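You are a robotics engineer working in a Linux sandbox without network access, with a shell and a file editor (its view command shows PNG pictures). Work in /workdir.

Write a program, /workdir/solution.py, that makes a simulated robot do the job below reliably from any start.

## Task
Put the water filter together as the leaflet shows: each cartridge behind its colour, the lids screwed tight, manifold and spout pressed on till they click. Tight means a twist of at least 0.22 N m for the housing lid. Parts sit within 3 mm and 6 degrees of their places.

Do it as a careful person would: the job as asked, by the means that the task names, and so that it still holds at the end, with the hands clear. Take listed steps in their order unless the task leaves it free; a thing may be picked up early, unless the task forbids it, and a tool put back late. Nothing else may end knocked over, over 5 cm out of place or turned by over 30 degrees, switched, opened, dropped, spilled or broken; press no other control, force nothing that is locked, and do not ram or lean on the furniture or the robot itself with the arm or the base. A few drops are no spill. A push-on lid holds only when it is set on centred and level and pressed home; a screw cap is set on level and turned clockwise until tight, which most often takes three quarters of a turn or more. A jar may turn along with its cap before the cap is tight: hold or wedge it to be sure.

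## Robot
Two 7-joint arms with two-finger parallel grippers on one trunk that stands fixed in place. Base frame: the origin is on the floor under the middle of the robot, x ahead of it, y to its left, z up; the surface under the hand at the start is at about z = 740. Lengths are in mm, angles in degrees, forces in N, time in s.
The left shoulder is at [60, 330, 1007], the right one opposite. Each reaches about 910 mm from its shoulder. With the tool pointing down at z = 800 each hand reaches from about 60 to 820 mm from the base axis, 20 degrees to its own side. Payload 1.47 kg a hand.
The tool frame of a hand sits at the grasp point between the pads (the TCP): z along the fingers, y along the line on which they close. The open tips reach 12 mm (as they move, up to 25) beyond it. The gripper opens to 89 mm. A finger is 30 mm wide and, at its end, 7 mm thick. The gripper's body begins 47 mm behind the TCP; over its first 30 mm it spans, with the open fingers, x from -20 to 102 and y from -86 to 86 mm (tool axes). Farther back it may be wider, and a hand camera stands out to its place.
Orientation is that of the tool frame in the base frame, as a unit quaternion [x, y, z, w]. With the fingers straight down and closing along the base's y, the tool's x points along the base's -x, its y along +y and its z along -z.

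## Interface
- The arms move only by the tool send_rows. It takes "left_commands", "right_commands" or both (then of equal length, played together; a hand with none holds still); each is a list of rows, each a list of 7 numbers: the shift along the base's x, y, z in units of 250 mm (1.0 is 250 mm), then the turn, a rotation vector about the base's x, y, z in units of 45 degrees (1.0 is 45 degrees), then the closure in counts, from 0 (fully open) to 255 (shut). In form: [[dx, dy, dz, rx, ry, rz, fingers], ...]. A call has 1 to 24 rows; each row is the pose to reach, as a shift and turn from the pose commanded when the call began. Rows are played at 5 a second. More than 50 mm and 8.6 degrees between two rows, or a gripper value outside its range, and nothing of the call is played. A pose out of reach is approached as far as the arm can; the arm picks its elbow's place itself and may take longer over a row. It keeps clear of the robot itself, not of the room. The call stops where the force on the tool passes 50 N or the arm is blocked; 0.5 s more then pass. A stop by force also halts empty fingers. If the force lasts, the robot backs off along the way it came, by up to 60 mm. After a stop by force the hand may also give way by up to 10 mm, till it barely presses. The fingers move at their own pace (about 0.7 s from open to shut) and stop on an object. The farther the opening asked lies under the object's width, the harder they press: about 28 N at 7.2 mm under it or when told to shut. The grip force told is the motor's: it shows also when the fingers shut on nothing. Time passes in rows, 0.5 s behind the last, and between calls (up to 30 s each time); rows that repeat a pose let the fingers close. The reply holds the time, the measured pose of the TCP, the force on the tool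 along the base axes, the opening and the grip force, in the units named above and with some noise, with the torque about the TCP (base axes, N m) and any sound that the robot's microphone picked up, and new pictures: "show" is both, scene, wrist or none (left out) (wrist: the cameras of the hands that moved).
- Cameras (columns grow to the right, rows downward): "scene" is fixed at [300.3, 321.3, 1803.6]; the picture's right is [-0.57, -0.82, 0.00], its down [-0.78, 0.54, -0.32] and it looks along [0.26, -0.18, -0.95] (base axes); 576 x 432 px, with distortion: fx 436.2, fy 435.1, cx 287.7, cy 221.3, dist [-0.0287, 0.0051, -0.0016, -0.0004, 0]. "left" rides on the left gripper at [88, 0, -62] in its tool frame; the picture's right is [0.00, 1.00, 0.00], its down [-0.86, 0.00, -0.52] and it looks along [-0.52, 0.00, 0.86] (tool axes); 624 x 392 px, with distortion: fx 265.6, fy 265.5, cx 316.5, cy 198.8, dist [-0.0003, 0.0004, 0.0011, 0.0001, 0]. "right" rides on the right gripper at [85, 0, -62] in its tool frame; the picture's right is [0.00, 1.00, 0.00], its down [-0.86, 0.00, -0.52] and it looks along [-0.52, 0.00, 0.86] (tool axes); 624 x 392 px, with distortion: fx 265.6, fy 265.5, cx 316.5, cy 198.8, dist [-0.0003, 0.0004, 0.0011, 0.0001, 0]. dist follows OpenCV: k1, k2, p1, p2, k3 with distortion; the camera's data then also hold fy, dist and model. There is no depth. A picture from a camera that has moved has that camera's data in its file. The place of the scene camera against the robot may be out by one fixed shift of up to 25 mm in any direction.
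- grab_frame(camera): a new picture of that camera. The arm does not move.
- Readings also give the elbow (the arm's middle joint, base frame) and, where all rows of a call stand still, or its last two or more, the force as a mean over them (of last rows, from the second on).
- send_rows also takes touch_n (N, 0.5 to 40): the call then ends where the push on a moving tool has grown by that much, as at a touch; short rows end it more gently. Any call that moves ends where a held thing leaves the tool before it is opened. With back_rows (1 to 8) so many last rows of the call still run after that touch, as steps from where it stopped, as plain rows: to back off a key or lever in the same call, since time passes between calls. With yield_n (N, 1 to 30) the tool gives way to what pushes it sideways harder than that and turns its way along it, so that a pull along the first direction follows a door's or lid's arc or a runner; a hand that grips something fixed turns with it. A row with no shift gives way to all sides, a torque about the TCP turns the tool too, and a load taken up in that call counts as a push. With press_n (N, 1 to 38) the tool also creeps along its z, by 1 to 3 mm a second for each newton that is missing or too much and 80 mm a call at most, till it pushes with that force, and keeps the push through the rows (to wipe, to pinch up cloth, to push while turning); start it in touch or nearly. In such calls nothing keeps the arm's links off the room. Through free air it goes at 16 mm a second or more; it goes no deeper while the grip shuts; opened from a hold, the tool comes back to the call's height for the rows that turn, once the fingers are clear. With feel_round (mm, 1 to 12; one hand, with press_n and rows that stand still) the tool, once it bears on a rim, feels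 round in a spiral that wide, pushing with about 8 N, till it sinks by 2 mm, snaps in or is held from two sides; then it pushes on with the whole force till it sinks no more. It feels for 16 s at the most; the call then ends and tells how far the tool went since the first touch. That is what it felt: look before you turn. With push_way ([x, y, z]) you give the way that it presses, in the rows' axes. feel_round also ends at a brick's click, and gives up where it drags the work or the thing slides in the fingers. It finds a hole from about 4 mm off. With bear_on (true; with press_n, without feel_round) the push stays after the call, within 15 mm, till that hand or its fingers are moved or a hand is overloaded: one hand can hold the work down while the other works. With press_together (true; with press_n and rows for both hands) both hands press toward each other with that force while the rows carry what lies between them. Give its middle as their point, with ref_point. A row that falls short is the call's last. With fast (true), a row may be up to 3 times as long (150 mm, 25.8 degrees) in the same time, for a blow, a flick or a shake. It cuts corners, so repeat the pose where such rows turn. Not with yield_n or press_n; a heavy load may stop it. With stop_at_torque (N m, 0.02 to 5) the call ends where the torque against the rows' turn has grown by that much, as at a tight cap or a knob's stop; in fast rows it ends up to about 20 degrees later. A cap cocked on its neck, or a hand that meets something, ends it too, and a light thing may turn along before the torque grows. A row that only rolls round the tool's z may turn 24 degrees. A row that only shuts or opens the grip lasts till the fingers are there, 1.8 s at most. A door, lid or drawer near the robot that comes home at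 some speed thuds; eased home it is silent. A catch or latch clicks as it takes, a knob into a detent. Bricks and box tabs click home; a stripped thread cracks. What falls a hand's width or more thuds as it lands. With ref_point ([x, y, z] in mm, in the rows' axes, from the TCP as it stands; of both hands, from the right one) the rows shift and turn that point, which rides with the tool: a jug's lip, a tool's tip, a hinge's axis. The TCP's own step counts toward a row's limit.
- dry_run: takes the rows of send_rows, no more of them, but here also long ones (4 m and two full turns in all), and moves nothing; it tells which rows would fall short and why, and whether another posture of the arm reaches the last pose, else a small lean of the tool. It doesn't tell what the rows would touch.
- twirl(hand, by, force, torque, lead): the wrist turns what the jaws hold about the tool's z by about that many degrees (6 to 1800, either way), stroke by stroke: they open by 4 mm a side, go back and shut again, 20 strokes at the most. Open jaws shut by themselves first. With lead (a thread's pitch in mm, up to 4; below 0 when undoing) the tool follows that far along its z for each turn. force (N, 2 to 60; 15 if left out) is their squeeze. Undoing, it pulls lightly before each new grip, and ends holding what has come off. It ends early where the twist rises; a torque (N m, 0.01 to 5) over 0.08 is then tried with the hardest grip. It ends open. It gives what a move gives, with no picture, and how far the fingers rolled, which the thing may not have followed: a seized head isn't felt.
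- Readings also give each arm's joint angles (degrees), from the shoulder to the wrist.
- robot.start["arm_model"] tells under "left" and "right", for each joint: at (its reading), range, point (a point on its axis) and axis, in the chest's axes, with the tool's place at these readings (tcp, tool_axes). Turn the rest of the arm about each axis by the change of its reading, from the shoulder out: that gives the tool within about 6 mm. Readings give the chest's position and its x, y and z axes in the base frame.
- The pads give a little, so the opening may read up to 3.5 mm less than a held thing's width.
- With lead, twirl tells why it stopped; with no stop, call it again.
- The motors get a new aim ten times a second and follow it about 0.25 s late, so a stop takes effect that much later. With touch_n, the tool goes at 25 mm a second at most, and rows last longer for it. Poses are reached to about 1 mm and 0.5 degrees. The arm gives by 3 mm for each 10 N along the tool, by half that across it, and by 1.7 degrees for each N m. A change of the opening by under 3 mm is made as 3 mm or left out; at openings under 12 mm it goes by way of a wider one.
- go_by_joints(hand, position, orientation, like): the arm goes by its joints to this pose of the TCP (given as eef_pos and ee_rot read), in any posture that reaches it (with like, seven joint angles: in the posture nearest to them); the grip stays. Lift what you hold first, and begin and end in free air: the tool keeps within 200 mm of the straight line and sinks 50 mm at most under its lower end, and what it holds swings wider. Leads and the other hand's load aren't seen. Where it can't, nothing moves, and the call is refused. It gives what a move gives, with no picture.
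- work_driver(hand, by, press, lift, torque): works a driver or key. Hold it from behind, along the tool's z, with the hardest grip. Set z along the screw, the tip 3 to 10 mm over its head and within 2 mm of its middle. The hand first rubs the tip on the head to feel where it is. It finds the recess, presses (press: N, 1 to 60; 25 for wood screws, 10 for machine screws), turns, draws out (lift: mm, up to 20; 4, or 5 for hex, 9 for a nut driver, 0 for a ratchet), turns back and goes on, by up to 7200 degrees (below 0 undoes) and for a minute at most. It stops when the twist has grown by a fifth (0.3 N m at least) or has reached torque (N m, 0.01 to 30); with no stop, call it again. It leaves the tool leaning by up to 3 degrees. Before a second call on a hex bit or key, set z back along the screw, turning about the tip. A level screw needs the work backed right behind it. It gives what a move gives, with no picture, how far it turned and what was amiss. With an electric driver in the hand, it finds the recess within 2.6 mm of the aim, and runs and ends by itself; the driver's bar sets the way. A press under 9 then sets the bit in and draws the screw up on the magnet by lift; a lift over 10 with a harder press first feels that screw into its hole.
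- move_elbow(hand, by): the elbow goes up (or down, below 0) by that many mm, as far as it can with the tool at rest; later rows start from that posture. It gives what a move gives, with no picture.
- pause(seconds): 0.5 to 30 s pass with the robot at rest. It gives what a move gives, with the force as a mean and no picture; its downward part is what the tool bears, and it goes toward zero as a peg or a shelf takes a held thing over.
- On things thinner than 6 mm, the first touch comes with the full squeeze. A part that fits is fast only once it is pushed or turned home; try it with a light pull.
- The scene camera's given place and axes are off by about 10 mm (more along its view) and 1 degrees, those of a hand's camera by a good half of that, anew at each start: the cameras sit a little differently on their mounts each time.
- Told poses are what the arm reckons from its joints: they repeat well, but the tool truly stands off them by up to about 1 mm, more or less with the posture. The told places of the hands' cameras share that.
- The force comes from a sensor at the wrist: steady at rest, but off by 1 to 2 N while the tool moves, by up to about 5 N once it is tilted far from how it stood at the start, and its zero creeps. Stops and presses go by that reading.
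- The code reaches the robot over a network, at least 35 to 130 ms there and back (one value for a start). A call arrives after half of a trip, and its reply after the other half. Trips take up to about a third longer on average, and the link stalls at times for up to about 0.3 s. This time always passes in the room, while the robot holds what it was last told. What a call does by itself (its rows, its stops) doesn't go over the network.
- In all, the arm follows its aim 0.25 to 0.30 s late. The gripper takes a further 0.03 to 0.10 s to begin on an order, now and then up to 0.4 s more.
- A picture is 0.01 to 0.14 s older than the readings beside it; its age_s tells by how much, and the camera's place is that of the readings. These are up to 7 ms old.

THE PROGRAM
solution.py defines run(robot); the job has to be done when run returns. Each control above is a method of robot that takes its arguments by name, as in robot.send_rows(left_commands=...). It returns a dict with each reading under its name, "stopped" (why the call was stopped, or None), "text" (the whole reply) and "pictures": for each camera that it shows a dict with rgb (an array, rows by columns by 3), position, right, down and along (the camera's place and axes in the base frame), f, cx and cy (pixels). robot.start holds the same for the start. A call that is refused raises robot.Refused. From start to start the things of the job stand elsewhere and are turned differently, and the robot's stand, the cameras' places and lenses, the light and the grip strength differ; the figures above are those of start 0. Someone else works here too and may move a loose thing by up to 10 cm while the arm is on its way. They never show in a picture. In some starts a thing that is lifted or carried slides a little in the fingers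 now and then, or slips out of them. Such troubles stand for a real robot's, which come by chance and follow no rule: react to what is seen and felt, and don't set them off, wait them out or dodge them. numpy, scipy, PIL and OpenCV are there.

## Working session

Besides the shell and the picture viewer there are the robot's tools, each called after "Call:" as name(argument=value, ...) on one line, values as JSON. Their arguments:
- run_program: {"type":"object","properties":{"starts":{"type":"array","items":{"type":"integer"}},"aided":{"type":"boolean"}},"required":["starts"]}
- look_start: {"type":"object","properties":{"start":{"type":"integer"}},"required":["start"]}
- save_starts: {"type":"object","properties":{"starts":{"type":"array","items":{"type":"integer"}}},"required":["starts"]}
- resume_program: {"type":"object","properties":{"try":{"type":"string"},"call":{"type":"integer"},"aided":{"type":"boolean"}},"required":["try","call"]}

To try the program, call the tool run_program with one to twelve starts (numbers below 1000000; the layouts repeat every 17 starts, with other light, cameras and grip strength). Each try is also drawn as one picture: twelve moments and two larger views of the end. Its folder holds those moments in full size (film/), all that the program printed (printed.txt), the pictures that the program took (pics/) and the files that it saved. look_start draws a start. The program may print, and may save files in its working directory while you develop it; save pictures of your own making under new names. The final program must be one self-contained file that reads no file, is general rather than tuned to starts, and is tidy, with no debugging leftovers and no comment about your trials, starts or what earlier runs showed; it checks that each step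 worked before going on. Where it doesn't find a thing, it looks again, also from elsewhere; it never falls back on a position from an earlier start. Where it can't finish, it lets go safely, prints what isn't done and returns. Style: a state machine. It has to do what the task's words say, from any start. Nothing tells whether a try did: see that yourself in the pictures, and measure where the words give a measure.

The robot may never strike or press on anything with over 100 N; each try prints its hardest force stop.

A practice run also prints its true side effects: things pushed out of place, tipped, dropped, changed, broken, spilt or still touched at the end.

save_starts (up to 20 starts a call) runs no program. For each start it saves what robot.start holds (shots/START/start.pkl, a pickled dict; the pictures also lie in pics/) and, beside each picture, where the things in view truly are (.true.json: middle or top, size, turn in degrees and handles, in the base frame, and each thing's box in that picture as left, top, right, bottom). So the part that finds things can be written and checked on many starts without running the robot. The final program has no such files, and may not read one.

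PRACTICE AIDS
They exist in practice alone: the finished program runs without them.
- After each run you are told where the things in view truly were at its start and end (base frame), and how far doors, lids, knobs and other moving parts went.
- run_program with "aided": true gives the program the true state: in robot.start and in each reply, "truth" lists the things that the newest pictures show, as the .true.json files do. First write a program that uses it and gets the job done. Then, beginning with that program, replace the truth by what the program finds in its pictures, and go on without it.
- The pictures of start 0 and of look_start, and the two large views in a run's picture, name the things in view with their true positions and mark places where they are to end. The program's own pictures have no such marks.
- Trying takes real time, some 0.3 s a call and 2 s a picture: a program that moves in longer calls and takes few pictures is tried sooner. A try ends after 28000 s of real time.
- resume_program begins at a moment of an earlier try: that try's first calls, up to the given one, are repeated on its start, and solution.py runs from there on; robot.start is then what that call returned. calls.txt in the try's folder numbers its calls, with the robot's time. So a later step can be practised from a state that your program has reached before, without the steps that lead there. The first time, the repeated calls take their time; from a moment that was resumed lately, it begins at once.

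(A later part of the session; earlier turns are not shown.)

```bash
cd /workdir; sed -n 1,330p src/d_parts.py
```

```text
from src.c_base import *  # dev


# ---------------------------------------------------------------------------------------------
# The loose things
# ---------------------------------------------------------------------------------------------

TRAY_FLOOR, TRAY_RIM = TABLE + 6, TABLE + 16
MOST_LEAN = 56


def spots(*outlines):
    return np.vstack(outlines)[:, :3]


def resting(tip, height, axis=Y):
    """A way to rest: tipped about a level axis, with the origin at a height."""
    return Pose(Z * height, turn(axis * tip))


def end_for_end(length):
    return Pose(), Pose(Z * length, turn(X * 180))


def side_gaps(blocks, points):
    """The level distance of each point from each block."""
    x, y, yaw, half_length, half_width, radius, _ = np.transpose(blocks)
    dx, dy = points[:, :1] - x, points[:, 1:2] - y
    c, s = np.cos(np.radians(yaw)), np.sin(np.radians(yaw))
    return np.hypot(np.maximum(np.abs(dx * c + dy * s) - half_length, 0),
                    np.maximum(np.abs(dy * c - dx * s) - half_width, 0)) - radius


def ground(blocks, points, margin=0.0):
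    """The height of whatever lies under each point."""
    return np.where(side_gaps(blocks, points) <= margin, np.array(blocks)[:, 6], TABLE).max(1)


def agreement(views, colour, points, least_views=0.6):
    """For each row of points, how far those of them that are in sight, in enough views, show a colour."""
    if colour.startswith('not '):
        return 1 - agreement(views, colour[4:], points)
    sight, shown = 0, 0
    for view in views:
        at = view.project(points)
        clear = view.sample(view.clear, at)
        sight, shown = sight + clear.sum(1), shown + (clear * view.sample(view.maps[colour], at)).sum(1)
    return shown / np.maximum(sight, least_views * points.shape[1])


def right_way_up(pose, views, colour, height, mirrored, least_rise):
    """Whether a colour shows at a height on a thing's axis rather than at the like point of its other end."""
    votes = 0
    for view, (z, way) in itertools.product(views, ((height, 1), (mirrored, -1))):
        at = view.project(pose @ [Z * z])
        if way * unit(pose.inverse() @ view.camera.p - Z * z)[2] > least_rise and view.sample(view.clear, at)[0] > 0.5:
            votes += way * (view.sample(view.maps[colour], at)[0] - 0.4)
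    return votes >= 0


class Thing:
    """What a thing looks like.

    rests: the ways in which it may lie. probes: the colours that points of it show, the first
    point being its anchor. spread: how far a fit may move it from where a search put it.
    twins: the poses, in its own frame, in which its outline is much the same. apart: sightings
    that are closer together than this are of the same thing. least_views: in how many pictures,
    on average, the points of a probe have to be in sight to count in full.
    """
    grid_step, yaw_step = 3.0, 30
    signal = 'vivid'
    spread = (4, 4, 4, 0, 0, 0)
    reaches = (5, 3, 2, 1.5)
    good_fit, least_views = 0.5, 0.6
    most_guesses, most_alike = 8, 12
    centre, apart = np.zeros(3), 30
    twins = (Pose(),)

    def is_same(self, a, b):
        return norm(a @ self.centre - b @ self.centre) < self.apart

    def differ(self, a, b):
        return norm((a.p - b.p)[:2]) > 15

    def search(self, views, area):
        """Poses in an area at which the colours fit this thing, the likeliest first."""
        grid = area(self.grid_step)
        (key, anchor), *probes = self.probes
        hits = []
        for rest in self.rests:
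            rest = rest + (rest @ anchor[0]) * [-1, -1, 0]
            first = agreement(views, key, grid[:, None] + rest @ anchor, self.least_views)
            for yaw in range(0, 360, self.yaw_step):
                pose = Pose(R=turn(Z * yaw)) @ rest
                places, score = grid[first > 0.45], first[first > 0.45] ** 0.3
                for colour, points in probes:
                    if len(places):
                        score = score * agreement(views, colour, places[:, None] + pose @ points, self.least_views)
                        places, score = places[score > 0.35], score[score > 0.35]
                hits += [(score[k], pose + places[k]) for k in np.argsort(-score)[:100]]
        best, crowd = [], collections.Counter()
        for _, pose in sorted(hits, key=lambda hit: -hit[0]):
            cell = tuple((pose @ self.centre)[:2] // 60)
            if crowd[cell] < self.most_alike and all(self.differ(pose, other) for other in best):
                best.append(pose)
                crowd[cell] += 1
            if len(best) == self.most_guesses:
                break
        return best

    def refine(self, pose, views, spread=None):
        return refine(pose, spread or self.spread, self.outline, views, reaches=self.reaches, signal=self.signal)

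    def is_genuine(self, pose, views):
        return all(agreement(views, colour, (pose @ points)[None], self.least_views)[0] > 0.5
                   for colour, points in self.probes)

    def locate(self, views, guesses):
        """The guesses that are borne out, fitted, the best first."""
        fits = sorted((self.refine(pose, views) for pose in guesses), key=lambda fitted: -fitted[1])
        found = []
        for pose in [pose @ twin for pose, quality in fits if quality > self.good_fit for twin in self.twins]:
            if not any(self.is_same(pose, other) for other in found) and self.is_genuine(pose, views):
                found.append(pose)
        return found


class Tray(Thing):
    rests = (resting(0, TABLE),)
    grid_step, yaw_step = 7.0, 4
    signal = 'tealness'
    spread = (5, 5, 0, 0, 0, 2)
    good_fit = 0.4

    def __init__(self):
        def square(half):
            edge = spots(line([-105, half, 10], [105, half, 10], 6))
            return np.vstack([edge @ turn(Z * angle) for angle in range(0, 360, 90)])
        self.probes = (('teal', [(-40, -40, 6)]), ('teal', square(124)), ('not teal', square(147)),
                       *(('not teal', side) for side in np.split(square(175), 4)))

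    def outline(self, eye):
        parts = []
        for angle in range(0, 360, 90):
            out, along = heading(angle), heading(angle + 90)
            middle = out * 133.5 if eye @ out > 135 else out * 135.2 + Z * 15.5
            parts.append(line(middle - 120 * along, middle + 120 * along, 16))
        return np.vstack(parts)


class Leaflet(Thing):
    """Its origin is on the line of its foot, from where it leans back along y."""
    rests = (resting(0, TABLE),)
    yaw_step = 1
    spread = (4, 4, 0, 0, 0, 1)
    good_fit = 0.35
    foot = line(-170 * X, 170 * X, 40)
    probes = (('white', [(0, 2, 6)]), ('white', foot[:, :3] + (0, 2, 6)), ('not white', foot[:, :3] - 8 * Y))

    def outline(self, eye):
        return self.foot

    @staticmethod
    def centred(pose, views):
        """Slides a pose along the foot till the white of the paper stops at both its ends."""
        shifts = np.arange(-120, 121, 2)[:, None, None] * X
        score = 0
        for view, side, gap in itertools.product(views, (1, -1), (3, 7, 11)):
            end = spots(line([210 * side, 4, 10], [210 * side, 29, 80])) + shifts
            inner, outer = (view.project(pose @ (end + way * gap * side * X)) for way in (-1, 1))
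            step = view.sample(view.maps['white'], inner) - view.sample(view.maps['white'], outer)
            score += (step * view.sample(view.clear, inner) * view.sample(view.clear, outer)).sum(1)
        return pose @ Pose(shifts[score.argmax(), 0])


class Fallen(Thing):
    """How a part looks when it lies on its side or leans on something."""
    grid_step, yaw_step = 5.0, 12
    spread = (5, 5, 5, 6, 6, 6)
    reaches = (10, 6, 4, 2, 1.5)
    most_guesses = 150

    def __init__(self, part, attitudes, probes, **traits):
        self.outline, self.signal, self.probes = part.fallen_outline, part.signal, probes
        self.centre, self.is_same = part.centre, part.is_same
        vars(self).update(traits)
        self.rests = [Pose(Z * (TABLE + rise - (part.skin @ R.T)[:, 2].min()), R)
                      for R in attitudes for rise in (0, 10, 30)]

    def differ(self, a, b):
        return np.abs(a.p - b.p).max() > 12 or a.R[:, 2] @ b.R[:, 2] < 0.92


class Part(Thing):
    """A part of the filter: how it is gripped and where it belongs.

    bulk: balls (x, y, z, radius) that fill it. round: whether any turn about its axis will do.
    looks: how many close pictures it takes to place it. most_tilt: beyond this it counts as fallen.
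    Gripping. width: its width in the fingers, which come at it opened to `gape`, at one of the
    `spins` and `leans`, with `clearance` from its neighbours, and reach down to `tips_at`. waists:
    the heights at which it is gripped when it lies. lift: how far it is raised straight up.
    Carrying. slack: how it may shift in the fingers. lowest_grip: a hold below this height won't
    do to set it on. topples: the tilt from which it falls over when it is put down.
    Placing. lookout: from where, off its place, that place is measured. seat: its height above the
    table when it is set on, to within `drop`, which it comes to from `entry`. home: its height
    when it is fast. mark: a probe that shows there.
    """
    spins = range(0, 360, 15)
    leans = (0, 8, -8, 16, -16, 24, -24, 32, -32)
    round, looks, most_tilt = True, 1, 5
    waists, topples, lowest_grip = (), 30, -math.inf
    drop, clearance = 2.1, 1.5
    lookout = (0, 0, 0)
    slack = (1.5, 1, 1, 0, 0, 0)

    def skin(self):
        """Points all over it."""
        ways = np.vstack([np.eye(3), -np.eye(3), box_corners([-1] * 3, [1] * 3) / math.sqrt(3)])
        return (self.bulk[:, None, :3] + self.bulk[:, None, 3:] * ways).reshape(-1, 3)

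    @property
    def centre(self):
        return self.bulk[:, :3].mean(0)

    @property
    def height(self):
        return self.skin[:, 2].max()

    def aspect(self, pose):
        """What it looks like in a pose."""
        return self.fallen if pose.tilt > self.most_tilt else self

    def fallen_aspects(self):
        return [self.fallen]

    def grips(self, pose, arm, blocks):
        """Tool poses that grip it, each with a cost."""
        return self.side_grips(pose, blocks) if pose.tilt > 40 else self.top_grips(pose)

    def side_grips(self, pose, blocks):
        """Grips across the waist of a part that lies, leaning as far toward its top as need be to stand it up."""
        axis = pose.R[:, 2]
        for waist, lean, side in itertools.product(self.waists, range(-MOST_LEAN, MOST_LEAN + 1, 8), (1, -1)):
            cost = 0.5 * abs(lean) + abs(waist - self.waists[0])
            waist = pose @ (Z * waist)
            across = side * unit(np.cross(Z, axis))
            up = turn(across * lean) @ Z
            tool = Pose(waist + up * (tip_length(self.width) - 8), np.c_[np.cross(up, across), across, -up])
            yield from self.off_the_ground(tool, cost + 0.6 * norm(swing(up, axis)), blocks, waist[2] - 5)

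    def off_the_ground(self, tool, cost, blocks, limit):
        """A grip raised till the finger tips are free, provided that they still reach below a limit."""
        tips = tool @ np.vstack(gripper_pieces(self.gape)[0:4:3])
        rise = max(0, np.max(ground(blocks, tips, 2) + 1.5 - tips[:, 2]))
        if tips[:, 2].min() + rise < limit:
            yield tool + Z * rise, cost + rise

    def top_grips(self, pose):
        pad = tip_length(self.width) - 8
        for spin, lean in itertools.product(self.spins, self.leans):
            R = turn(Z * spin) @ turn(Y * lean) @ DOWN
            angle = math.radians(abs(lean))
            middle = Z * (self.tips_at + 8 * math.cos(angle) + 15 * math.sin(angle))
            yield pose @ Pose(middle - pad * R[:, 2], R), abs(lean)

    def handles(self, pose, way):
        """Points on which to set a finger tip to draw it along a way."""
        tops = pose @ self.bulk[:, :3] + self.bulk[:, 3:] * unit(Z - 0.5 * way)
        return tops[::1 + len(tops) // 5]

    def is_gripped(self, opening):
        return abs(opening - self.width) < 3.5

    def centred(self, held):
        """Where it is in the tool once the fingers have drawn it between them."""
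        return Pose(held.p * [1, 0, 1], turn(swing(held.R[:, 2], unit(held.R[:, 2] * [1, 0, 1]))) @ held.R)

    def landings(self, home):
        """Poses in which it may be found once it has been set on."""
        return [home, home + Z * (self.seat - self.home)]

    def held_outline(self, eye):
        return self.outline(eye)

    def seated_outline(self, eye):
        return self.outline(eye)

    def fallen_outline(self, eye):
        return self.outline(eye)


class Cartridge(Part):
    rests = (resting(0, TABLE + 3),)
    bulk = np.array([(0, 0, z, 18.5) for z in (18.5, 40, 60, 81.5)])
    good_fit, apart = 0.7, 45
    width, gape, tips_at, lift = 36.4, 50, 70, 120
    waists, topples, lowest_grip = (84, 55, 30, 12), 12, 75
    entry, seat, home, drop = NECK_TOP, 45.0, 30.0, 10

    def __init__(self, colour):
        self.name, self.colour = f'{colour} cartridge', colour
        self.probes = (('hole', [(0, 0, 100)]), ('white', spots(circle(Z * 100, 12, 8))), (colour, self.side(0)))
        self.mark = self.probes[0]
        self.fallen = Fallen(self, [turn(Y * tip) for tip in range(20, 131, 10)],
                             ((colour, [(-18, 0, 50)]), (colour, self.side(180)),
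                              ('not ' + colour, [(0, y, z) for y in (-30, 30) for z in (20, 50, 80)]),
                              ('white', [(-18, 0, 4), (-18, 0, 96)])),
                             is_genuine=self.is_genuine, good_fit=0.62, twins=end_for_end(100))

    @staticmethod
    def side(facing):
        return spots(*(circle(Z * z, 18, 3, facing, 45) for z in (30, 52, 75)))

    def is_genuine(self, pose, views):
        """Tells the colours apart by the body beside its own cap, and the top from the foot by its hole."""
        shades = []
        for view in views:
            facing = bearing(pose.inverse() @ view.camera.p)
            cap, body = (view.project(pose @ points) for points in
                         (spots(circle(Z * 96, 18, 5, facing, 40)), self.side(facing)))
            if view.sample(view.clear, cap).min() > 0.5 and view.sample(view.clear, body).mean() > 0.6:
                shades.append(np.median(view.sample(view.rgb, body), 0) / np.median(view.sample(view.rgb, cap), 0))
        if not shades or not right_way_up(pose, views, 'hole', 100, 0, 0.18):
            return False
        red, green, blue = np.median(shades, 0)
        return self.colour == ('orange' if red > 1.5 * blue else 'white' if green > 0.73 else 'black')

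    def seated_outline(self, eye):
        return np.vstack([circle(Z * 100, 18, 24, bearing(eye) + 180, 105), circle(Z * 100.7, 4.7, 12)])
```

```bash
cd /workdir; sed -n 331,602p src/d_parts.py
```

```text
    def outline(self, eye):
        return np.vstack([self.seated_outline(eye), flanks(Z * 10, 17.85, 75, eye)])

    def held_outline(self, eye):
        facing = bearing(eye)
        return np.vstack([circle(Z * 100.7, 4.7, 12), circle(Z * 100, 18, 10, facing + 180, 50),
                          circle(Z * 92.2, 18, 10, facing, 50), circle(Z * 8, 17.5, 14, facing, 50),
                          flanks(Z * 12, 17.85, 65, eye, 12)])

    def fallen_outline(self, eye):
        hole = [circle(Z * 100.7, 4.7, 12)] if eye[2] > 130 else []
        seams = [circle(Z * z, 18, 6, bearing(eye), 50) for z in (8, 92.2)]
        return np.vstack([cylinder(17.9, 100, eye), *hole, *seams])


class Ring(Part):
    name = 'sealing ring'
    radius = 26.1
    rests = (resting(0, TABLE + 2.5), resting(0, TRAY_FLOOR + 2.5), resting(-10, TABLE + 13),
             resting(-22, TABLE + 13), resting(-22, TABLE + 18), resting(-32, TABLE + 15))
    wall = spots(circle([0, 0, 0], radius, 24))
    probes = (('red', [(radius, 0, 0)]), ('red', wall[::2]))
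    mark = probes[1]
    yaw_step = 15
    section = box_corners([-2.2, -2.2], [2.2, 2.2])
    signal = 'redness'
    spread = (4, 4, 4, 8, 8, 0)
    good_fit = 0.6
    bulk = np.c_[wall, np.full(len(wall), 2.5)]
    width, gape, lift, looks = 8.6, 21, 30, 2
    slack = (1, 1, 0.7, 8, 8, 2)
    entry, seat, home = 132.5, 132.5, FLANGE_TOP + 1.5

    def __init__(self):
        self.fallen = Fallen(self, [turn(Y * -tip) for tip in range(0, 91, 15)], self.probes)

    def aspect(self, pose):
        return self

    def outline(self, eye, count=32, spread=180.0):
        """Both borders of its wall, whose section is square."""
        wall = circle([0, 0, 0], self.radius, count, bearing(eye), spread)
        points, along = wall[:, :3], wall[:, 3:]
        corners = self.section[:, :1] * points[:, None] / self.radius + self.section[:, 1:] * Z
        right = np.cross(along, eye - points)
        corner = corners[np.arange(count), np.einsum('ijk,ik->ij', corners, right).argmax(1)]
        return np.vstack([np.c_[points + corner, along], np.c_[points - corner, -along]])

    def seated_outline(self, eye):
        return self.outline(eye, 20, 95)

    def grips(self, pose, arm, blocks):
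        """One finger inside the ring and one outside, since a grip round it only squashes it."""
        normal, half = pose.R[:, 2], self.gape / 2
        inward = heading(arm.azimuth(pose.p) + 180)
        ups = [normal] + [unit(Z + inward * slope) for slope in (0.07, 0.15, 0.3, 0.45, 0.65, 0.9, 1.2)]
        ups += [unit(normal + Z), Z] if pose.tilt > 5 else []
        sole = list(itertools.product(np.linspace(-15, 15, 7), np.linspace(-half - 7, half + 7, 9), [0]))
        wall = pose @ spots(circle([0, 0, 0], self.radius, 120))
        for spin, up, aside in itertools.product(self.spins, ups, (0, 5, -5, 10, -10)):
            along = pose.R @ heading(spin + 90)
            across = unit(np.cross(up, along))
            twisted = abs(90 - norm(swing(across, normal)))
            if twisted > 22:
                continue
            R = np.c_[np.cross(up, across), across, -up]
            tips = Pose(pose @ (24 * heading(spin)) + aside * R[:, 0] - 4.5 * up, R)
            points = tips @ sole
            tips += up * max(0, np.max(ground(blocks, points, 2) - points[:, 2]) / up[2])
            x, y, _ = np.abs(tips.inverse() @ wall).T
            cover = np.clip(2.2 + (wall - tips.p) @ up, 0, 4.4) / 4.4
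            gripped = cover * ((x < 15) & (y < half)) / 23
            trodden = cover[(x < 18.5) & (y > half - 3.2) & (y < half + 10.5)].sum()
            if gripped.sum() > 0.08 and trodden < 0.2:
                off_middle = abs(np.average((wall - pose.p) @ along, weights=gripped))
                cost = 40 * (1 - gripped.sum()) + twisted + norm(swing(up, normal)) + 0.3 * off_middle
                for half_turn in (0, 180):
                    yield tips @ Pose(Z * -tip_length(self.gape), turn(Z * half_turn)), cost

    def handles(self, pose, way):
        return [pose.p + way * step for step in (0, 8, 14)] if pose.tilt < 40 else super().handles(pose, way)

    def is_gripped(self, opening):
        return 2.5 < opening < 12

    def centred(self, held):
        return held + Y * (np.sign(held.p[1]) * 23.5 - held.p[1])

    def landings(self, home):
        hanging = [Pose(home.p + Z * 10, turn(21 * heading(angle))) for angle in range(0, 360, 45)]
        return [home, home + Z * 17, *hanging]


class Lid(Part):
    name = 'lid'
    rests = (resting(0, TRAY_FLOOR),)
    probes = (('white', [(0, 0, 49)]), ('blue', spots(circle(Z * 38, 21, 10, 0, 110))),
              ('blue', spots(circle(Z * 8, 27, 5, 0, 50))))
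    mark = probes[1]
    good_fit, apart = 0.62, 45
    bulk = np.array([(0, 0, 26, 28)])
    width, gape, tips_at, lift = 56.1, 72, 8, 62
    waists, topples = (23,), 47
    entry, seat, home = NECK_TOP, 107.8, 100.0

    def __init__(self):
        shell = spots(circle(Z * 6, 23, 6), circle(Z * 32, 23, 6))
        self.fallen = Fallen(self, [turn(Y * tip) for tip in range(15, 166, 15)],
                             (('blue', [(0, 0, 19)]), ('blue', shell)), most_alike=60, twins=end_for_end(38),
                             is_genuine=lambda pose, views: right_way_up(pose, views, 'white', 48, -10, -0.2))

    def fallen_outline(self, eye):
        nipple = [flanks(Z * 43, 5, 8, eye, 4)] if eye[2] > 0 else []
        return np.vstack([cylinder(28, 38, eye), *nipple])

    def outline(self, eye):
        facing = bearing(eye)
        return np.vstack([circle([0, 0, 0], 28.1, 14, facing, 60), circle(Z * 38, 27.5, 32),
                          flanks(Z * 5, 28, 27, eye, 4), flanks(Z * 43, 5, 6, eye, 3),
                          circle(Z * 39.5, 5, 5, facing, 60), circle(Z * 53, 4.3, 5, facing + 180, 60)])


class Manifold(Part):
    """A bar along x with four sockets under it and one on top."""
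    name = 'manifold'
    rests = (resting(0, TRAY_FLOOR),)
    probes = (('bluish', [(-14, 0, 28)]), ('bluish', [(-66.5, 0, 28)]), ('bluish', [(38.5, 0, 28)]),
              ('white', [(x, y, 28) for x in (-100, -46, 6, 60, 80) for y in (-6, 0, 6)]),
              ('hole', [(115, 0, 41.5)]))
    mark = probes[3]
    yaw_step = 2
    spread, reaches = (4, 4, 4, 0, 0, 2), Fallen.reaches
    bulk = np.array([(x, 0, 16, 14) for x in range(-115, 116, 23)] + [(115, 0, 31, 11)])
    centre = 21 * Z
    sockets, waists = (-30, 55, -115, 115), (12, -72, 85)
    spins, round, most_tilt = (0, 180), False, 1.5
    width, gape, tips_at, lift = 24.1, 33, 5, 65
    lookout = (-45, -95, 0)
    entry, seat, home = 153.0, 143.0, 141.0
    drop, clearance = 3, -2.5

    def __init__(self):
        def rolled(*rolls):
            return [turn(Y * tip) @ turn(X * roll) for tip in range(-12, 13, 6) for roll in rolls]

        def overturned(rolls, colour, z):
            between = [(x + gap, 0, z) for x in self.sockets[:2] for gap in (-20, 20)]
            mouths = [(x, 0, z) for x in self.sockets]
            probes = ((colour, mouths[:1]), (colour, mouths[1:3]), (colour, mouths[1::2]), (colour, mouths[2:]),
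                      ('not ' + colour, between), ('white', np.outer(self.waists, X) + self.centre))
            return Fallen(self, rolled(*rolls), probes, outline=self.overturned_outline, yaw_step=3, good_fit=0.64)

        self.fallen = Fallen(self, rolled(-20, 0, 20), self.probes, yaw_step=3)
        self.overturned = [overturned((-115, -90, 90, 115), 'slate', 4), overturned((160, 180, 200), 'hole', 0)]

    def is_same(self, a, b):
        """Counted from the whole bar, so that a fit that has slid along it is not taken for a second manifold."""
        return any(norm(point - b @ self.centre) < self.apart for point in a @ (self.bulk[:, :1] * X + self.centre))

    def refine(self, pose, views, spread=None):
        """Fits it level, unless it is clearly tipped, as by one end that rests on a rim."""
        level, tipped = super().refine(pose, views, spread), self.fallen.refine(pose, views, spread)
        slope = abs(90 - norm(swing(Z, tipped[0].R[:, 0])))
        return tipped if slope > self.most_tilt and tipped[1] > level[1] + 0.05 else level

    def aspect(self, pose):
        return self.overturned[0] if pose.tilt > 40 else super().aspect(pose)

    def fallen_aspects(self):
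        return [self.fallen, *self.overturned]

    def bar_grips(self, toward, leans=(0,)):
        """Grips between the sockets, in its own frame, on the face of the bar that looks most nearly a given way."""
        face = max((Z, Y, -Z, -Y), key=lambda face: face @ toward)
        for waist, spin, lean in itertools.product(self.waists, (1, -1), leans):
            R = np.c_[spin * X, np.cross(spin * X, face), -face] @ turn(Y * lean)
            yield Pose(self.centre + waist * X - (tip_length(self.width) - 9) * R[:, 2], R), abs(lean) + abs(waist) / 5

    def side_grips(self, pose, blocks):
        for grip, cost in self.bar_grips(pose.R[2], self.leans):
            middle = pose @ (self.centre + grip.p * X)
            yield from self.off_the_ground(pose @ grip, cost, blocks, middle[2] - 2)

    def is_gripped(self, opening):
        return 10 < opening < 28

    def centred(self, held):
        across = max(held.R.T[1:], key=lambda axis: abs(axis[1]))
        R = turn(swing(across, np.sign(across[1]) * Y)) @ held.R
        return Pose((held @ self.centre) * [1, 0, 1] - R @ self.centre, R)

    def borders(self, eye):
        """Where the middle of the bar, whose edges are rounded, is seen to end on either side."""
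        for along in (X, -X):
            edge = self.centre
            for _ in range(2):
                aside = unit(np.cross(eye - edge, along))
                edge = self.centre + np.sign(aside) * [0, 9.35, 4.9] + 2.5 * aside
            yield edge

    def outline(self, eye):
        parts = [circle([115, 0, 41.5], 6.3, 12)]
        for side, edge in zip((1, -1), self.borders(eye)):
            parts.append(line(edge - 110 * X, edge + 100 * X, 14))
            for x in (-57.8, -5.25, 47.3):
                parts += [line([x - 28, 1.72 * side, 28], [x - 15, 1.72 * side, 28], 3),
                          line([x - 10, 4.7 * side, 28], [x - 4, 1.9 * side, 28], 3),
                          line([x - 11.9, 3 * side, 28], [x - 11.9, 4 * side, 28], 2),
                          line([x - 30, 0.2 * side, 28], [x - 30, 0.6 * side, 28], 2)]
        return np.vstack(parts)

    def overturned_outline(self, eye):
        """The bar's borders between the sockets, and the sockets' mouths."""
        parts = [line(edge + (x - 16) * X, edge + (x + 16) * X, 5) for edge in self.borders(eye) for x in self.waists]
        for x, z, outward in [(x, 0.7, -1) for x in self.sockets] + [(115, 41.5, 1)]:
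            mouth = np.array([x, 0, z])
            openness = outward * unit(eye - mouth)[2]
            if openness > 0.75:
                parts.append(circle(mouth, 5.4, 10))
            elif openness > -0.6:
                parts += [flanks(mouth - 2 * outward * Z, 10.55, -5 * outward, eye, 3),
                          circle(mouth, 10.55, 4, bearing(eye - mouth) + 180 * (openness > 0), 50)]
        return np.vstack(parts)


def spout_tube():
    """The middle line of the spout's tube, which bends toward its own x."""
    def bend(x, z, radius, facing):
        return circle([x, z, 0], radius, 5, facing, 45)[:, [0, 2, 1, 3, 5, 4]]
    return np.vstack([line([0, 0, 54], [0, 0, 70], 5), bend(20, 72, 20, 135),
                      line([23, 0, 92], [53, 0, 92], 7), bend(56, 78, 14, 45),
                      line([70, 0, 76], [70, 0, 69], 3)])


class Spout(Part):
    name = 'spout'
    tube = spout_tube()
    holder = Pose([29, 90, 6], turn(Z * 180))
    probes = (('metal', tube[13:14, :3]), ('metal', tube[9:18:2, :3]))
    mark = probes[1]
    spread = (2, 2, 0.3, 1, 1, 3)
    good_fit = 0.33
    bulk = np.vstack([np.c_[tube[::2, :3], np.full(len(tube[::2]), 5.5)], [(0, 0, 9, 9), (0, 0, 35, 10)]])
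    spins, leans, round, looks = (0,), (0, 8, -8, 16, -16), False, 2
    lookout = (0, 0, 20)
    width, gape, tips_at, lift = 9.9, 32, 46, 42
    waists, topples = (30, 60), 0
    entry, seat, home = 183.0, 170.0, 169.0
    drop = 9

    def __init__(self):
        attitudes = [turn(X * side * tilt) @ turn(Z * roll)
                     for side in (1, -1) for tilt in range(42, 107, 16) for roll in range(-32, 33, 16)]
        around = [(35, 65), (30, 30), (50, 45), (-22, 60), (-24, 25), (-10, 105), (40, 112), (92, 80)]
        self.fallen = Fallen(self, attitudes,
                             (('metal', [(0, 0, 42)]), ('metal', [(0, 0, z) for z in range(8, 80, 14)]),
                              ('metal', self.tube[7::2, :3]), ('not metal', [(x, 0, z) for x, z in around])),
                             least_views=2.4, most_guesses=60)

    def is_gripped(self, opening):
        return 6.5 < opening < 21

    def outline(self, eye):
        aside = np.cross(self.tube[:, 3:], eye - self.tube[:, :3])
        aside = np.c_[4.3 * aside / np.linalg.norm(aside, axis=1, keepdims=True), 0 * aside]
        return np.vstack([self.tube + aside, self.tube - aside, circle(Z * 45, 8.5, 16)])

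    def fallen_outline(self, eye):
        ends = [circle(Z * z, 8.2, 4, bearing(eye), 70) for z in (13, 45)]
        return np.vstack([self.outline(eye)[:-16], *ends, flanks(Z * 16, 8.2, 26, eye, 8),
                          flanks(Z * 2, 5, 8, eye, 3), circle(Z * 0, 5, 3, bearing(eye), 50)])
```

```bash
cd /workdir; sed -n 1,450p src/f_job.py
```

```text
from src.e_plan import *  # dev


# ---------------------------------------------------------------------------------------------
# The job
# ---------------------------------------------------------------------------------------------

LOOKOUTS = {'left': ((430, 330), (520, 520), (430, 110), (600, 330), (360, 560), (600, 100)),
            'right': ((480, -130), (400, -330), (450, 60), (600, -280))}
CLOSE_LOOKS = ((90, TWISTS[0]), (90, 110), (130, 210), (170, 300))
MEETING_HEIGHT, HAND_OVER_GAPE = 945.0, 45
LID_TORQUE = 0.32
MOST_SETBACKS = 24
USELESS_GRIP = 200    # the cost of a grip in which a part cannot be set on
ASIDES = 1.3 * np.array([0 * X, 0 * X, X, -X, Y, -Y, X + Y, -X - Y, X - Y, Y - X])


class Step:
    """One part to be put at one place of the base."""

    def __init__(self, part, x, spin=0.0):
        self.part, self.x, self.spin = part, x, spin
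        self.setbacks, self.fast, self.done = 0, False, False

    def __str__(self):
        return self.part.name + (f' on housing {SLOTS.index(self.x) + 1}' if self.x in SLOTS else '')

    def place(self, base, height, spin=0.0):
        return base @ Pose([self.x, AXIS_Y, height], turn(Z * (self.spin + spin)))


class Job:
    """A state machine: each state is a method that returns the next one."""

    def __init__(self, robot):
        readings = dict(robot.start)
        self.left, self.right = Arm(robot, 'left', readings), Arm(robot, 'right', readings)
        self.arm, self.parked = self.left, set()
        self.cartridges = [Cartridge(colour) for colour in ('white', 'black', 'orange')]
        self.ring, self.lid, self.manifold, self.spout = Ring(), Lid(), Manifold(), Spout()
        self.steps = ([Step(cartridge, x) for cartridge, x in zip(self.cartridges, SLOTS)]
                      + [Step(part, x) for part in (self.ring, self.lid) for x in SLOTS]
                      + [Step(self.manifold, RISER_X - 115), Step(self.spout, RISER_X, -90)])
        self.step = self.steps[0]
        self.bases = {}             # the base's pose as each arm sees it
        self.leaflet = None         # where the room that is left to the leaflet begins
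        self.trays = {}             # the trays' poses, by the arm on whose side they stand
        self.loose = {step.part: [] for step in self.steps}
        self.views = []             # the latest pictures of the part to be picked
        self.chosen = None          # that part's pose
        self.held = None            # its pose in the tool while it is in the fingers
        self.shunned = []           # grips that have failed on it
        self.misses = 0             # how often it has met a rim since it was picked
        self.lost_at = None         # where it was last, if it has gone astray

    def run(self):
        setbacks = (self.recover, self.drag, self.put_down, self.lift_off, self.level_ring, self.regrip)
        state = self.survey
        while state != self.finish:
            self.step.setbacks += state in setbacks
            try:
                state = state() if self.step.setbacks < MOST_SETBACKS else self.finish
            except Trouble as trouble:
                print(f'{self.step}: {trouble}')
                state = self.recover
        self.finish()

    # ----- what is known of the table -----

    @property
    def part(self):
        return self.step.part

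    @property
    def base(self):
        return self.bases.get(self.arm) or next(iter(self.bases.values()))

    @property
    def pads(self):
        """The place in the tool about which a held part may tip."""
        return Pose(Z * (tip_length(self.part.width) - 6))

    def furniture(self):
        """Obstacles other than the loose parts."""
        blocks = base_blocks(self.base)
        for arm, tray in self.trays.items():
            blocks += tray_blocks(tray, rails=arm is self.left)
        for step in self.steps:
            if step.done:
                blocks += part_blocks(step.part, step.place(self.base, step.part.home))
        return blocks

    def obstacles(self, but=None):
        blocks = self.furniture() + leaflet_blocks(self.leaflet)
        for part, poses in self.loose.items():
            for pose in poses:
                if pose is not but:
                    blocks += part_blocks(part, pose)
        return blocks

    def grounded(self, part, pose):
        """A fitted pose, set right on what carries the part."""
        if part is not self.ring:
            height = ground(self.furniture(), pose.p[None])[0]
            stands = part is not self.spout and pose.tilt < part.most_tilt and abs(height - pose.p[2]) < 10
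            return pose.at_height(height) if stands else pose
        if pose.tilt < 3.5:
            pose = Pose(pose.p)
        wall = pose @ spots(circle([0, 0, 0], part.radius, 64))
        above = np.min(wall[:, 2] - 2.5 - ground(self.furniture(), wall, 0.5))
        return pose + Z * -np.clip(above, -3, 3)

    def area(self, middle, radius):
        """A square of the table, short of the leaflet, as a function that gives a grid of any step."""
        def grid(step):
            points = level_grid(np.array([middle[0], middle[1], 0.0]), radius, step).reshape(-1, 3)
            x, y, _ = (self.leaflet.inverse() @ points).T
            return points[(y < np.where(np.abs(x) < 215, 0, 200)) & (y > -440) & (np.abs(x) < 660)]
        return grid

    def screens(self):
        """The corners of the tall things that may hide a fallen part."""
        housings = [self.base @ spots(*(circle([x, AXIS_Y, z], 25, 8) for z in (60, NECK_TOP))) for x in SLOTS]
        return housings + [step.place(self.base, step.part.home) @ step.part.skin for step in self.steps if step.done]

    def note(self, part, views, middle, radius, fallen=False, hints=()):
        """Looks for a part in some pictures, and keeps what is found in place of older sightings."""
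        area = self.area(middle, radius)
        for view, screen in itertools.product(views, self.screens() if fallen else ()):
            view.hide(view.camera.inverse() @ screen)
        guesses = self.holder_poses(fallen) if part is self.spout else part.search(views, area)
        found = part.locate(views, guesses)
        for aspect in part.fallen_aspects() if fallen else ():
            found += [pose for pose in aspect.locate(views, [*hints, *aspect.search(views, area)])
                      if not any(part.is_same(pose, other) for other in found)]
            del found[1 + sum(step.part is part for step in self.steps):]
        found = [self.grounded(part, pose) for pose in found]
        self.loose[part] = found + [pose for pose in self.loose[part]
                                    if not any(part.is_same(pose, new) for new in found)]
        return found

    def holder_poses(self, fallen):
        """How the spout may stand in its holder, into which it may also have fallen back."""
        if self.right not in self.trays:
            return []
        turns = itertools.product((0, 12), range(0, 360, 10)) if fallen else [(0, 0)]
        return [self.trays[self.right] @ self.spout.holder @ Pose(Z * z, turn(Z * yaw)) for z, yaw in turns]

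    def note_tray(self, views):
        """Finds the tray on the working arm's side of the base."""
        tray = Tray()
        middle = self.base @ [-310 * self.arm.side, 0, 0]
        for pose in tray.locate(views, tray.search(views, self.area(middle, 170)))[:1]:
            quarters = round((bearing(self.base.R[:, 0]) - bearing(pose.R[:, 0])) / 90)
            self.trays[self.arm] = pose @ Pose(R=turn(Z * 90 * quarters))

    # ----- getting about -----

    def check_hold(self):
        if self.held and self.arm.opening < 2:
            self.held, self.lost_at = None, self.arm.pose @ self.held @ self.part.centre
            raise Trouble('it slipped out of the fingers')

    def arrive(self, unstopped, goal):
        self.check_hold()
        if not unstopped or norm(self.arm.pose.p - goal.p) > 12:
            raise Trouble('the arm did not get through')

    def go(self, goal):
        self.arrive(self.arm.go(goal), goal)

    def hand_points(self):
        """Points all over the hand and what it holds, in the tool frame."""
        if not self.held:
            return gripper_points(round(self.arm.width))
        return np.vstack([gripper_points(round(self.part.width)), self.held @ self.part.skin])

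    @property
    def droop(self):
        """How far the free end of a load may sag when it is held well off its middle."""
        return max(0, abs((self.held @ self.part.centre)[0]) - 40)

    def clear_heights(self, tools):
        """For each tool pose, the least height at which the hand and its load are over all that is near."""
        if not self.bases:
            return np.full(len(tools), 1000.0)
        blocks, points = self.obstacles(), self.hand_points()
        margin, gap = (22, 14 + self.droop) if self.held else (35, 25)
        return np.array([tool.p[2] + gap + np.max(ground(blocks, tool @ points, margin) - (tool @ points)[:, 2])
                         for tool in tools])

    def travel(self, goal):
        """Goes to a pose over whatever stands in the way; a load is carried no higher than need be."""
        arm, stride = self.arm, 30 if self.held else 40
        line = [arm.within_reach(tool) for tool in arm.way_to(goal, stride)]
        heights = self.clear_heights(line)
        if self.held:
            heights = np.maximum(heights, min(line[0].p[2], goal.p[2]))
        else:
            heights = np.maximum(heights.max(), [tool.p[2] for tool in line])
        heights = np.minimum(np.maximum.accumulate(heights), np.maximum.accumulate(heights[::-1])[::-1])
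        way = [arm.pose]

        def add(tool):
            count = math.ceil(max(norm(tool.p - way[-1].p) / 45, 1))
            way.extend(Pose(p, tool.R) for p in np.linspace(way[-1].p, tool.p, count + 1)[1:])

        for k, (tool, next_tool) in enumerate(itertools.pairwise(line)):
            height = max(heights[k], heights[k + 1]) if self.held else heights[k]
            if abs(height - way[-1].p[2]) > 8 and (self.held or k == 0):
                add(arm.within_reach(tool.at_height(height)))
                add(way[-1])
            add(arm.within_reach(next_tool.at_height(height if self.held else heights[k + 1])))
        if norm(way[-1].p - goal.p) > 8:
            add(way[-1])
        add(goal)
        self.arrive(arm.follow(way), goal)

    def approach(self, goal):
        """Comes down on a pose by feel, with the fingers narrowed where there is little room."""
        if room(self.obstacles(), goal @ self.hand_points()) < 10:
            self.arm.set_width(min(self.arm.width, self.part.gape))
        self.travel(self.over(goal.at_height(max(goal.p[2], TABLE + 125))))
        self.arrive(self.arm.go(goal, 5, touch_n=8), goal)

    def hover(self, point, twist=TWISTS[0]):
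        return self.arm.within_reach(Pose(point, attitude(self.arm.yaw_for(twist, np.array(point)))))

    def other(self, arm):
        return self.right if arm is self.left else self.left

    def out_of_the_way(self):
        return self.hover([330, 500 * self.arm.side, LOOKOUT_HEIGHT], 60)

    def park(self, arm):
        if arm not in self.parked:
            self.arm = arm
            self.travel(self.out_of_the_way())
            self.parked.add(arm)

    def use(self, arm):
        """Makes an arm the working one, with the other out of its way."""
        self.park(self.other(arm))
        self.parked.discard(arm)
        self.arm = arm
        self.unwind()

    def unwind(self):
        """Gives a wound-up arm its usual posture back, in free air."""
        if self.arm.wound:
            with contextlib.suppress(Trouble):
                self.travel(self.arm.home)
            if self.arm.pose.p[2] > TABLE + 220:
                self.arm.unwind()

    def nearest_arm(self, point):
        return self.left if point[1] > 0 else self.right

    def look_out(self, place):
        self.arm.width = FULLY_OPEN
        self.travel(self.hover([*place, LOOKOUT_HEIGHT]))
        return look(self.arm)

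    def facing_labels(self, point):
        """The yaw at which the camera stands most nearly on the side of the labels."""
        twist = wrap(self.arm.side * (bearing(self.base.R[:, 1]) - self.arm.azimuth(point)))
        return self.arm.yaw_for(max(twist, TWISTS[0] + 2), point)

    def over(self, tool):
        """A pose raised, if need be, till the hand is clear of everything."""
        return self.arm.within_reach(tool.at_height(max(tool.p[2], *self.clear_heights([tool]))))

    def note_base(self, view):
        """Measures the base anew, by the parts that the next one is set on or else by the labels."""
        below = {self.manifold: self.lid, self.spout: self.manifold}.get(self.part)
        feet = [step.place(Pose(), below.home).p for step in self.steps if step.part is below]

        def supports(eye):
            return np.vstack([below.outline(eye - foot) + np.r_[foot, 0, 0, 0] for foot in feet])

        def attempts():
            if feet:
                yield self.base, supports, below.signal
            yield self.base, label_outline, 'rgb'
            for guess in spot_base(view, self.base.p, 250):
                yield guess, label_outline, 'rgb'

        for guess, outline, signal in attempts():
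            base, quality = refine(guess, (4, 4, 0, 0, 0, 1), outline, [view], signal=signal)
            if quality > 0.6:
                motion = base @ self.base.inverse()
                self.bases = {arm: motion @ pose for arm, pose in self.bases.items()}
                return True
        return False

    def look_at_base(self):
        """Takes a picture in which the base is measured: from here, or else from before its labels."""
        for aside in (None, 0, -110, 110):
            if aside is not None:
                point = self.base @ [22 + aside, -135 if self.part is self.manifold else -50, 200]
                yaw = yaw_and_lean(self.arm.pose.R)[0] if self.part is self.manifold else self.facing_labels(point)
                self.travel(self.over(Pose(point, attitude(yaw))))
            view = look(self.arm)
            if self.note_base(view):
                return view
        raise Trouble('the base is not to be seen')

    # ----- planning -----

    def placing_tool(self, arm, held, height):
        """The handiest tool pose that holds the part over its place, or None."""
        options, facing = [], bearing(self.bases[arm].R[:, 1])
        lean = norm(swing(held.R[:, 2], -Z))
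        if lean > MOST_LEAN + 2 or held.inverse().p[2] < self.part.lowest_grip:
            return None
        for spin in range(0, 360, 10) if self.part.round else (0,):
            tool = self.step.place(self.bases[arm], height, spin) @ held.inverse()
            if in_range(arm, tool):
                cost = abs(wrap(yaw_and_lean(tool.R)[0] - facing)) + 3 * max(0, 15 - arm.spare_reach(tool))
                options.append((cost, spin, tool))
        points = gripper_points(self.part.gape)
        points = points[points[:, 2] < -20]
        for _, _, tool in sorted(options):
            if lean < 20 or room(self.obstacles(), (tool + Z * (self.part.seat - height)) @ points) > 8:
                return tool
        return None

    def plan_grip(self, arm, pose):
        """The best grip on the part for an arm, as (cost, tool pose); None if there is none."""
        part = self.part
        if part is self.lid and arm.spare_reach(Pose(self.step.place(self.base, 150).p, DOWN)) < 0:
            return None
        blocks = np.array(self.obstacles(but=pose))
        gaps = side_gaps(blocks, pose.p[None])[0]
        blocks = blocks[gaps <= max(170 if pose.tilt < 40 else 400, gaps.min())]
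        points = gripper_points(part.gape)
        options = []
        for tool, cost in part.grips(pose, arm, blocks):
            if in_range(arm, tool) and arm.spare_reach(tool + Z * part.lift) >= 0:
                cost += 0.02 * arm.twist(tool) + 0.2 * max(0, 25 - arm.spare_reach(tool))
                failures = sum(norm(tool.p - old.p) < 12 and abs(tool.R[:, 1] @ old.R[:, 1]) > 0.8
                               for old in self.shunned)
                if failures < 3 or part is self.spout:
                    options.append((cost + 25 * failures, len(options), tool))
        best = None
        for cost, _, tool in sorted(options):
            if best and cost >= best[0]:
                break
            gap = room(blocks, tool @ points)
            cost += 2 * max(0, 10 - gap)
            if gap > part.clearance:
                if part is not self.ring and not self.placing_tool(arm, tool.inverse() @ pose, part.entry + 12):
                    cost += USELESS_GRIP
                best = (cost, tool) if not best or cost < best[0] else best
        return best

    # ----- states -----

    def survey(self):
        """Finds the base, calibrates both hand cameras on it and sees what lies around it."""
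        views = []
        for arm, parts in ((self.right, (self.lid, self.manifold, self.spout)),
                           (self.left, (*self.cartridges, self.ring))):
            self.use(arm)
            if arm not in self.bases:
                self.bases[arm] = self.calibrate()
            views += [self.look_out((self.base @ [-x * arm.side, y, 0])[:2]) for x, y in ((260, -170), (430, -110))]
            self.leaflet = Leaflet.centred(self.leaflet, views)
            self.note_tray(views[-2:])
            for view, part in itertools.product(views[-2:], parts):
                self.note(part, [view], self.base @ [-250 * arm.side, 0, 0], 380)
        return self.next_step

    def calibrate(self):
        arm = self.arm
        rough = list(self.bases.values())
        for place in sorted(LOOKOUTS[arm.name], key=lambda place: abs(place[1] - 100)):
            rough = rough or spot_base(self.look_out(place), [550, place[1]], 400)
        if not rough:
            raise Trouble('the base is not to be seen')
        point, ahead = rough[0] @ [22, LABEL_Y, 200], bearing(rough[0].R[:, 1])
        front = arm.yaw_for(max(wrap(arm.side * (ahead - arm.azimuth(point))), TWISTS[0]), point)
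        views = []
        for yaw, rise, lean in ((front, 80, 0), (front, -5, 22), (front, 0, 0),
                                (ahead + 90 * arm.side, 0, 0), (ahead + 275 * arm.side, 0, 0)):
            tool = Pose(point + Z * rise - heading(yaw) * (25 + 2.5 * lean), attitude(yaw, -lean * heading(yaw + 90)))
            self.go(arm.within_reach(tool))
            views.append(look(arm))
        base, quality = calibrate(arm, views, rough[0])
        if quality < 0.45:
            raise Trouble('the camera could not be calibrated')
        behind = (base @ (np.arange(110, 300, 3)[:, None] * Y)) * [1, 1, 0]
        leaflet = Leaflet()
        found = leaflet.locate(views, leaflet.search(views, lambda _: behind))
        self.leaflet = found[0] if found else self.leaflet or base @ Pose(160 * Y)
        return base

    def next_step(self):
        for step in self.steps:
            if not step.done:
                self.step, self.shunned = step, []
                return self.find
        return self.finish

    def find(self):
        """Chooses a part and an arm for it, and looks at the part from close by."""
        likeliest = self.loose[self.part][:sum(step.part is self.part and not step.done for step in self.steps)]
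        plans = [(plan[0] + 0.05 * norm(pose.p - arm.shoulder), k, arm, pose) for k, (arm, pose) in
                 enumerate(itertools.product((self.left, self.right), likeliest))
                 if (plan := self.plan_grip(arm, pose))]
        if plans:
            _, _, arm, pose = min(plans)
        elif likeliest:
            pose = likeliest[0]
            arm = self.nearest_arm(pose.p)
        else:
            return self.sweep
        self.use(arm)
        arm.width, part = FULLY_OPEN, self.part
        upright = part.aspect(pose) is part
        may_roll = 0 if upright else 80
        self.loose[part] = [other for other in self.loose[part] if norm(other.p - pose.p) > may_roll]
        self.views = []
        for k, tool in enumerate(self.close_looks(pose), 1):
            self.travel(self.over(tool))
            self.views.append(look(arm))
            last = k == len(CLOSE_LOOKS)
            if last or upright and k >= part.looks:
                for new in self.note(part, self.views, pose @ part.centre, 140, fallen=last, hints=[pose]):
                    if part.is_same(new, pose):
                        self.chosen = new
                        return self.find if upright and part.aspect(new) is not part else self.pick
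        raise Trouble('it is not where it was seen')

    def close_looks(self, pose):
        """Tool poses from which to see the part; a fallen one is seen from both ends and both sides."""
        arm, part = self.arm, self.part
        top = np.array([*(pose @ part.centre)[:2], max(block[6] for block in part_blocks(part, pose))])
        if part.aspect(pose) is part:
            return [self.hover(top + Z * rise, twist + 7 * (self.step.setbacks % 4)) for rise, twist in CLOSE_LOOKS]
        first = arm.twist(Pose(top, attitude(bearing(pose.R[:, 2])))) % 90
        return [self.hover(top + Z * 110 - 70 * heading(arm.yaw_for(twist, top)), twist)
                for twist in np.clip(first + 90 * np.arange(4), *TWISTS)]

    def seek(self):
        """Looks from all round for a part that has gone astray."""
        point, self.lost_at = self.lost_at, None
        if norm((point - self.step.place(self.base, 0).p)[:2]) < 45 and self.sight_in_place():
            return self.check
        self.use(self.nearest_arm(point))
```

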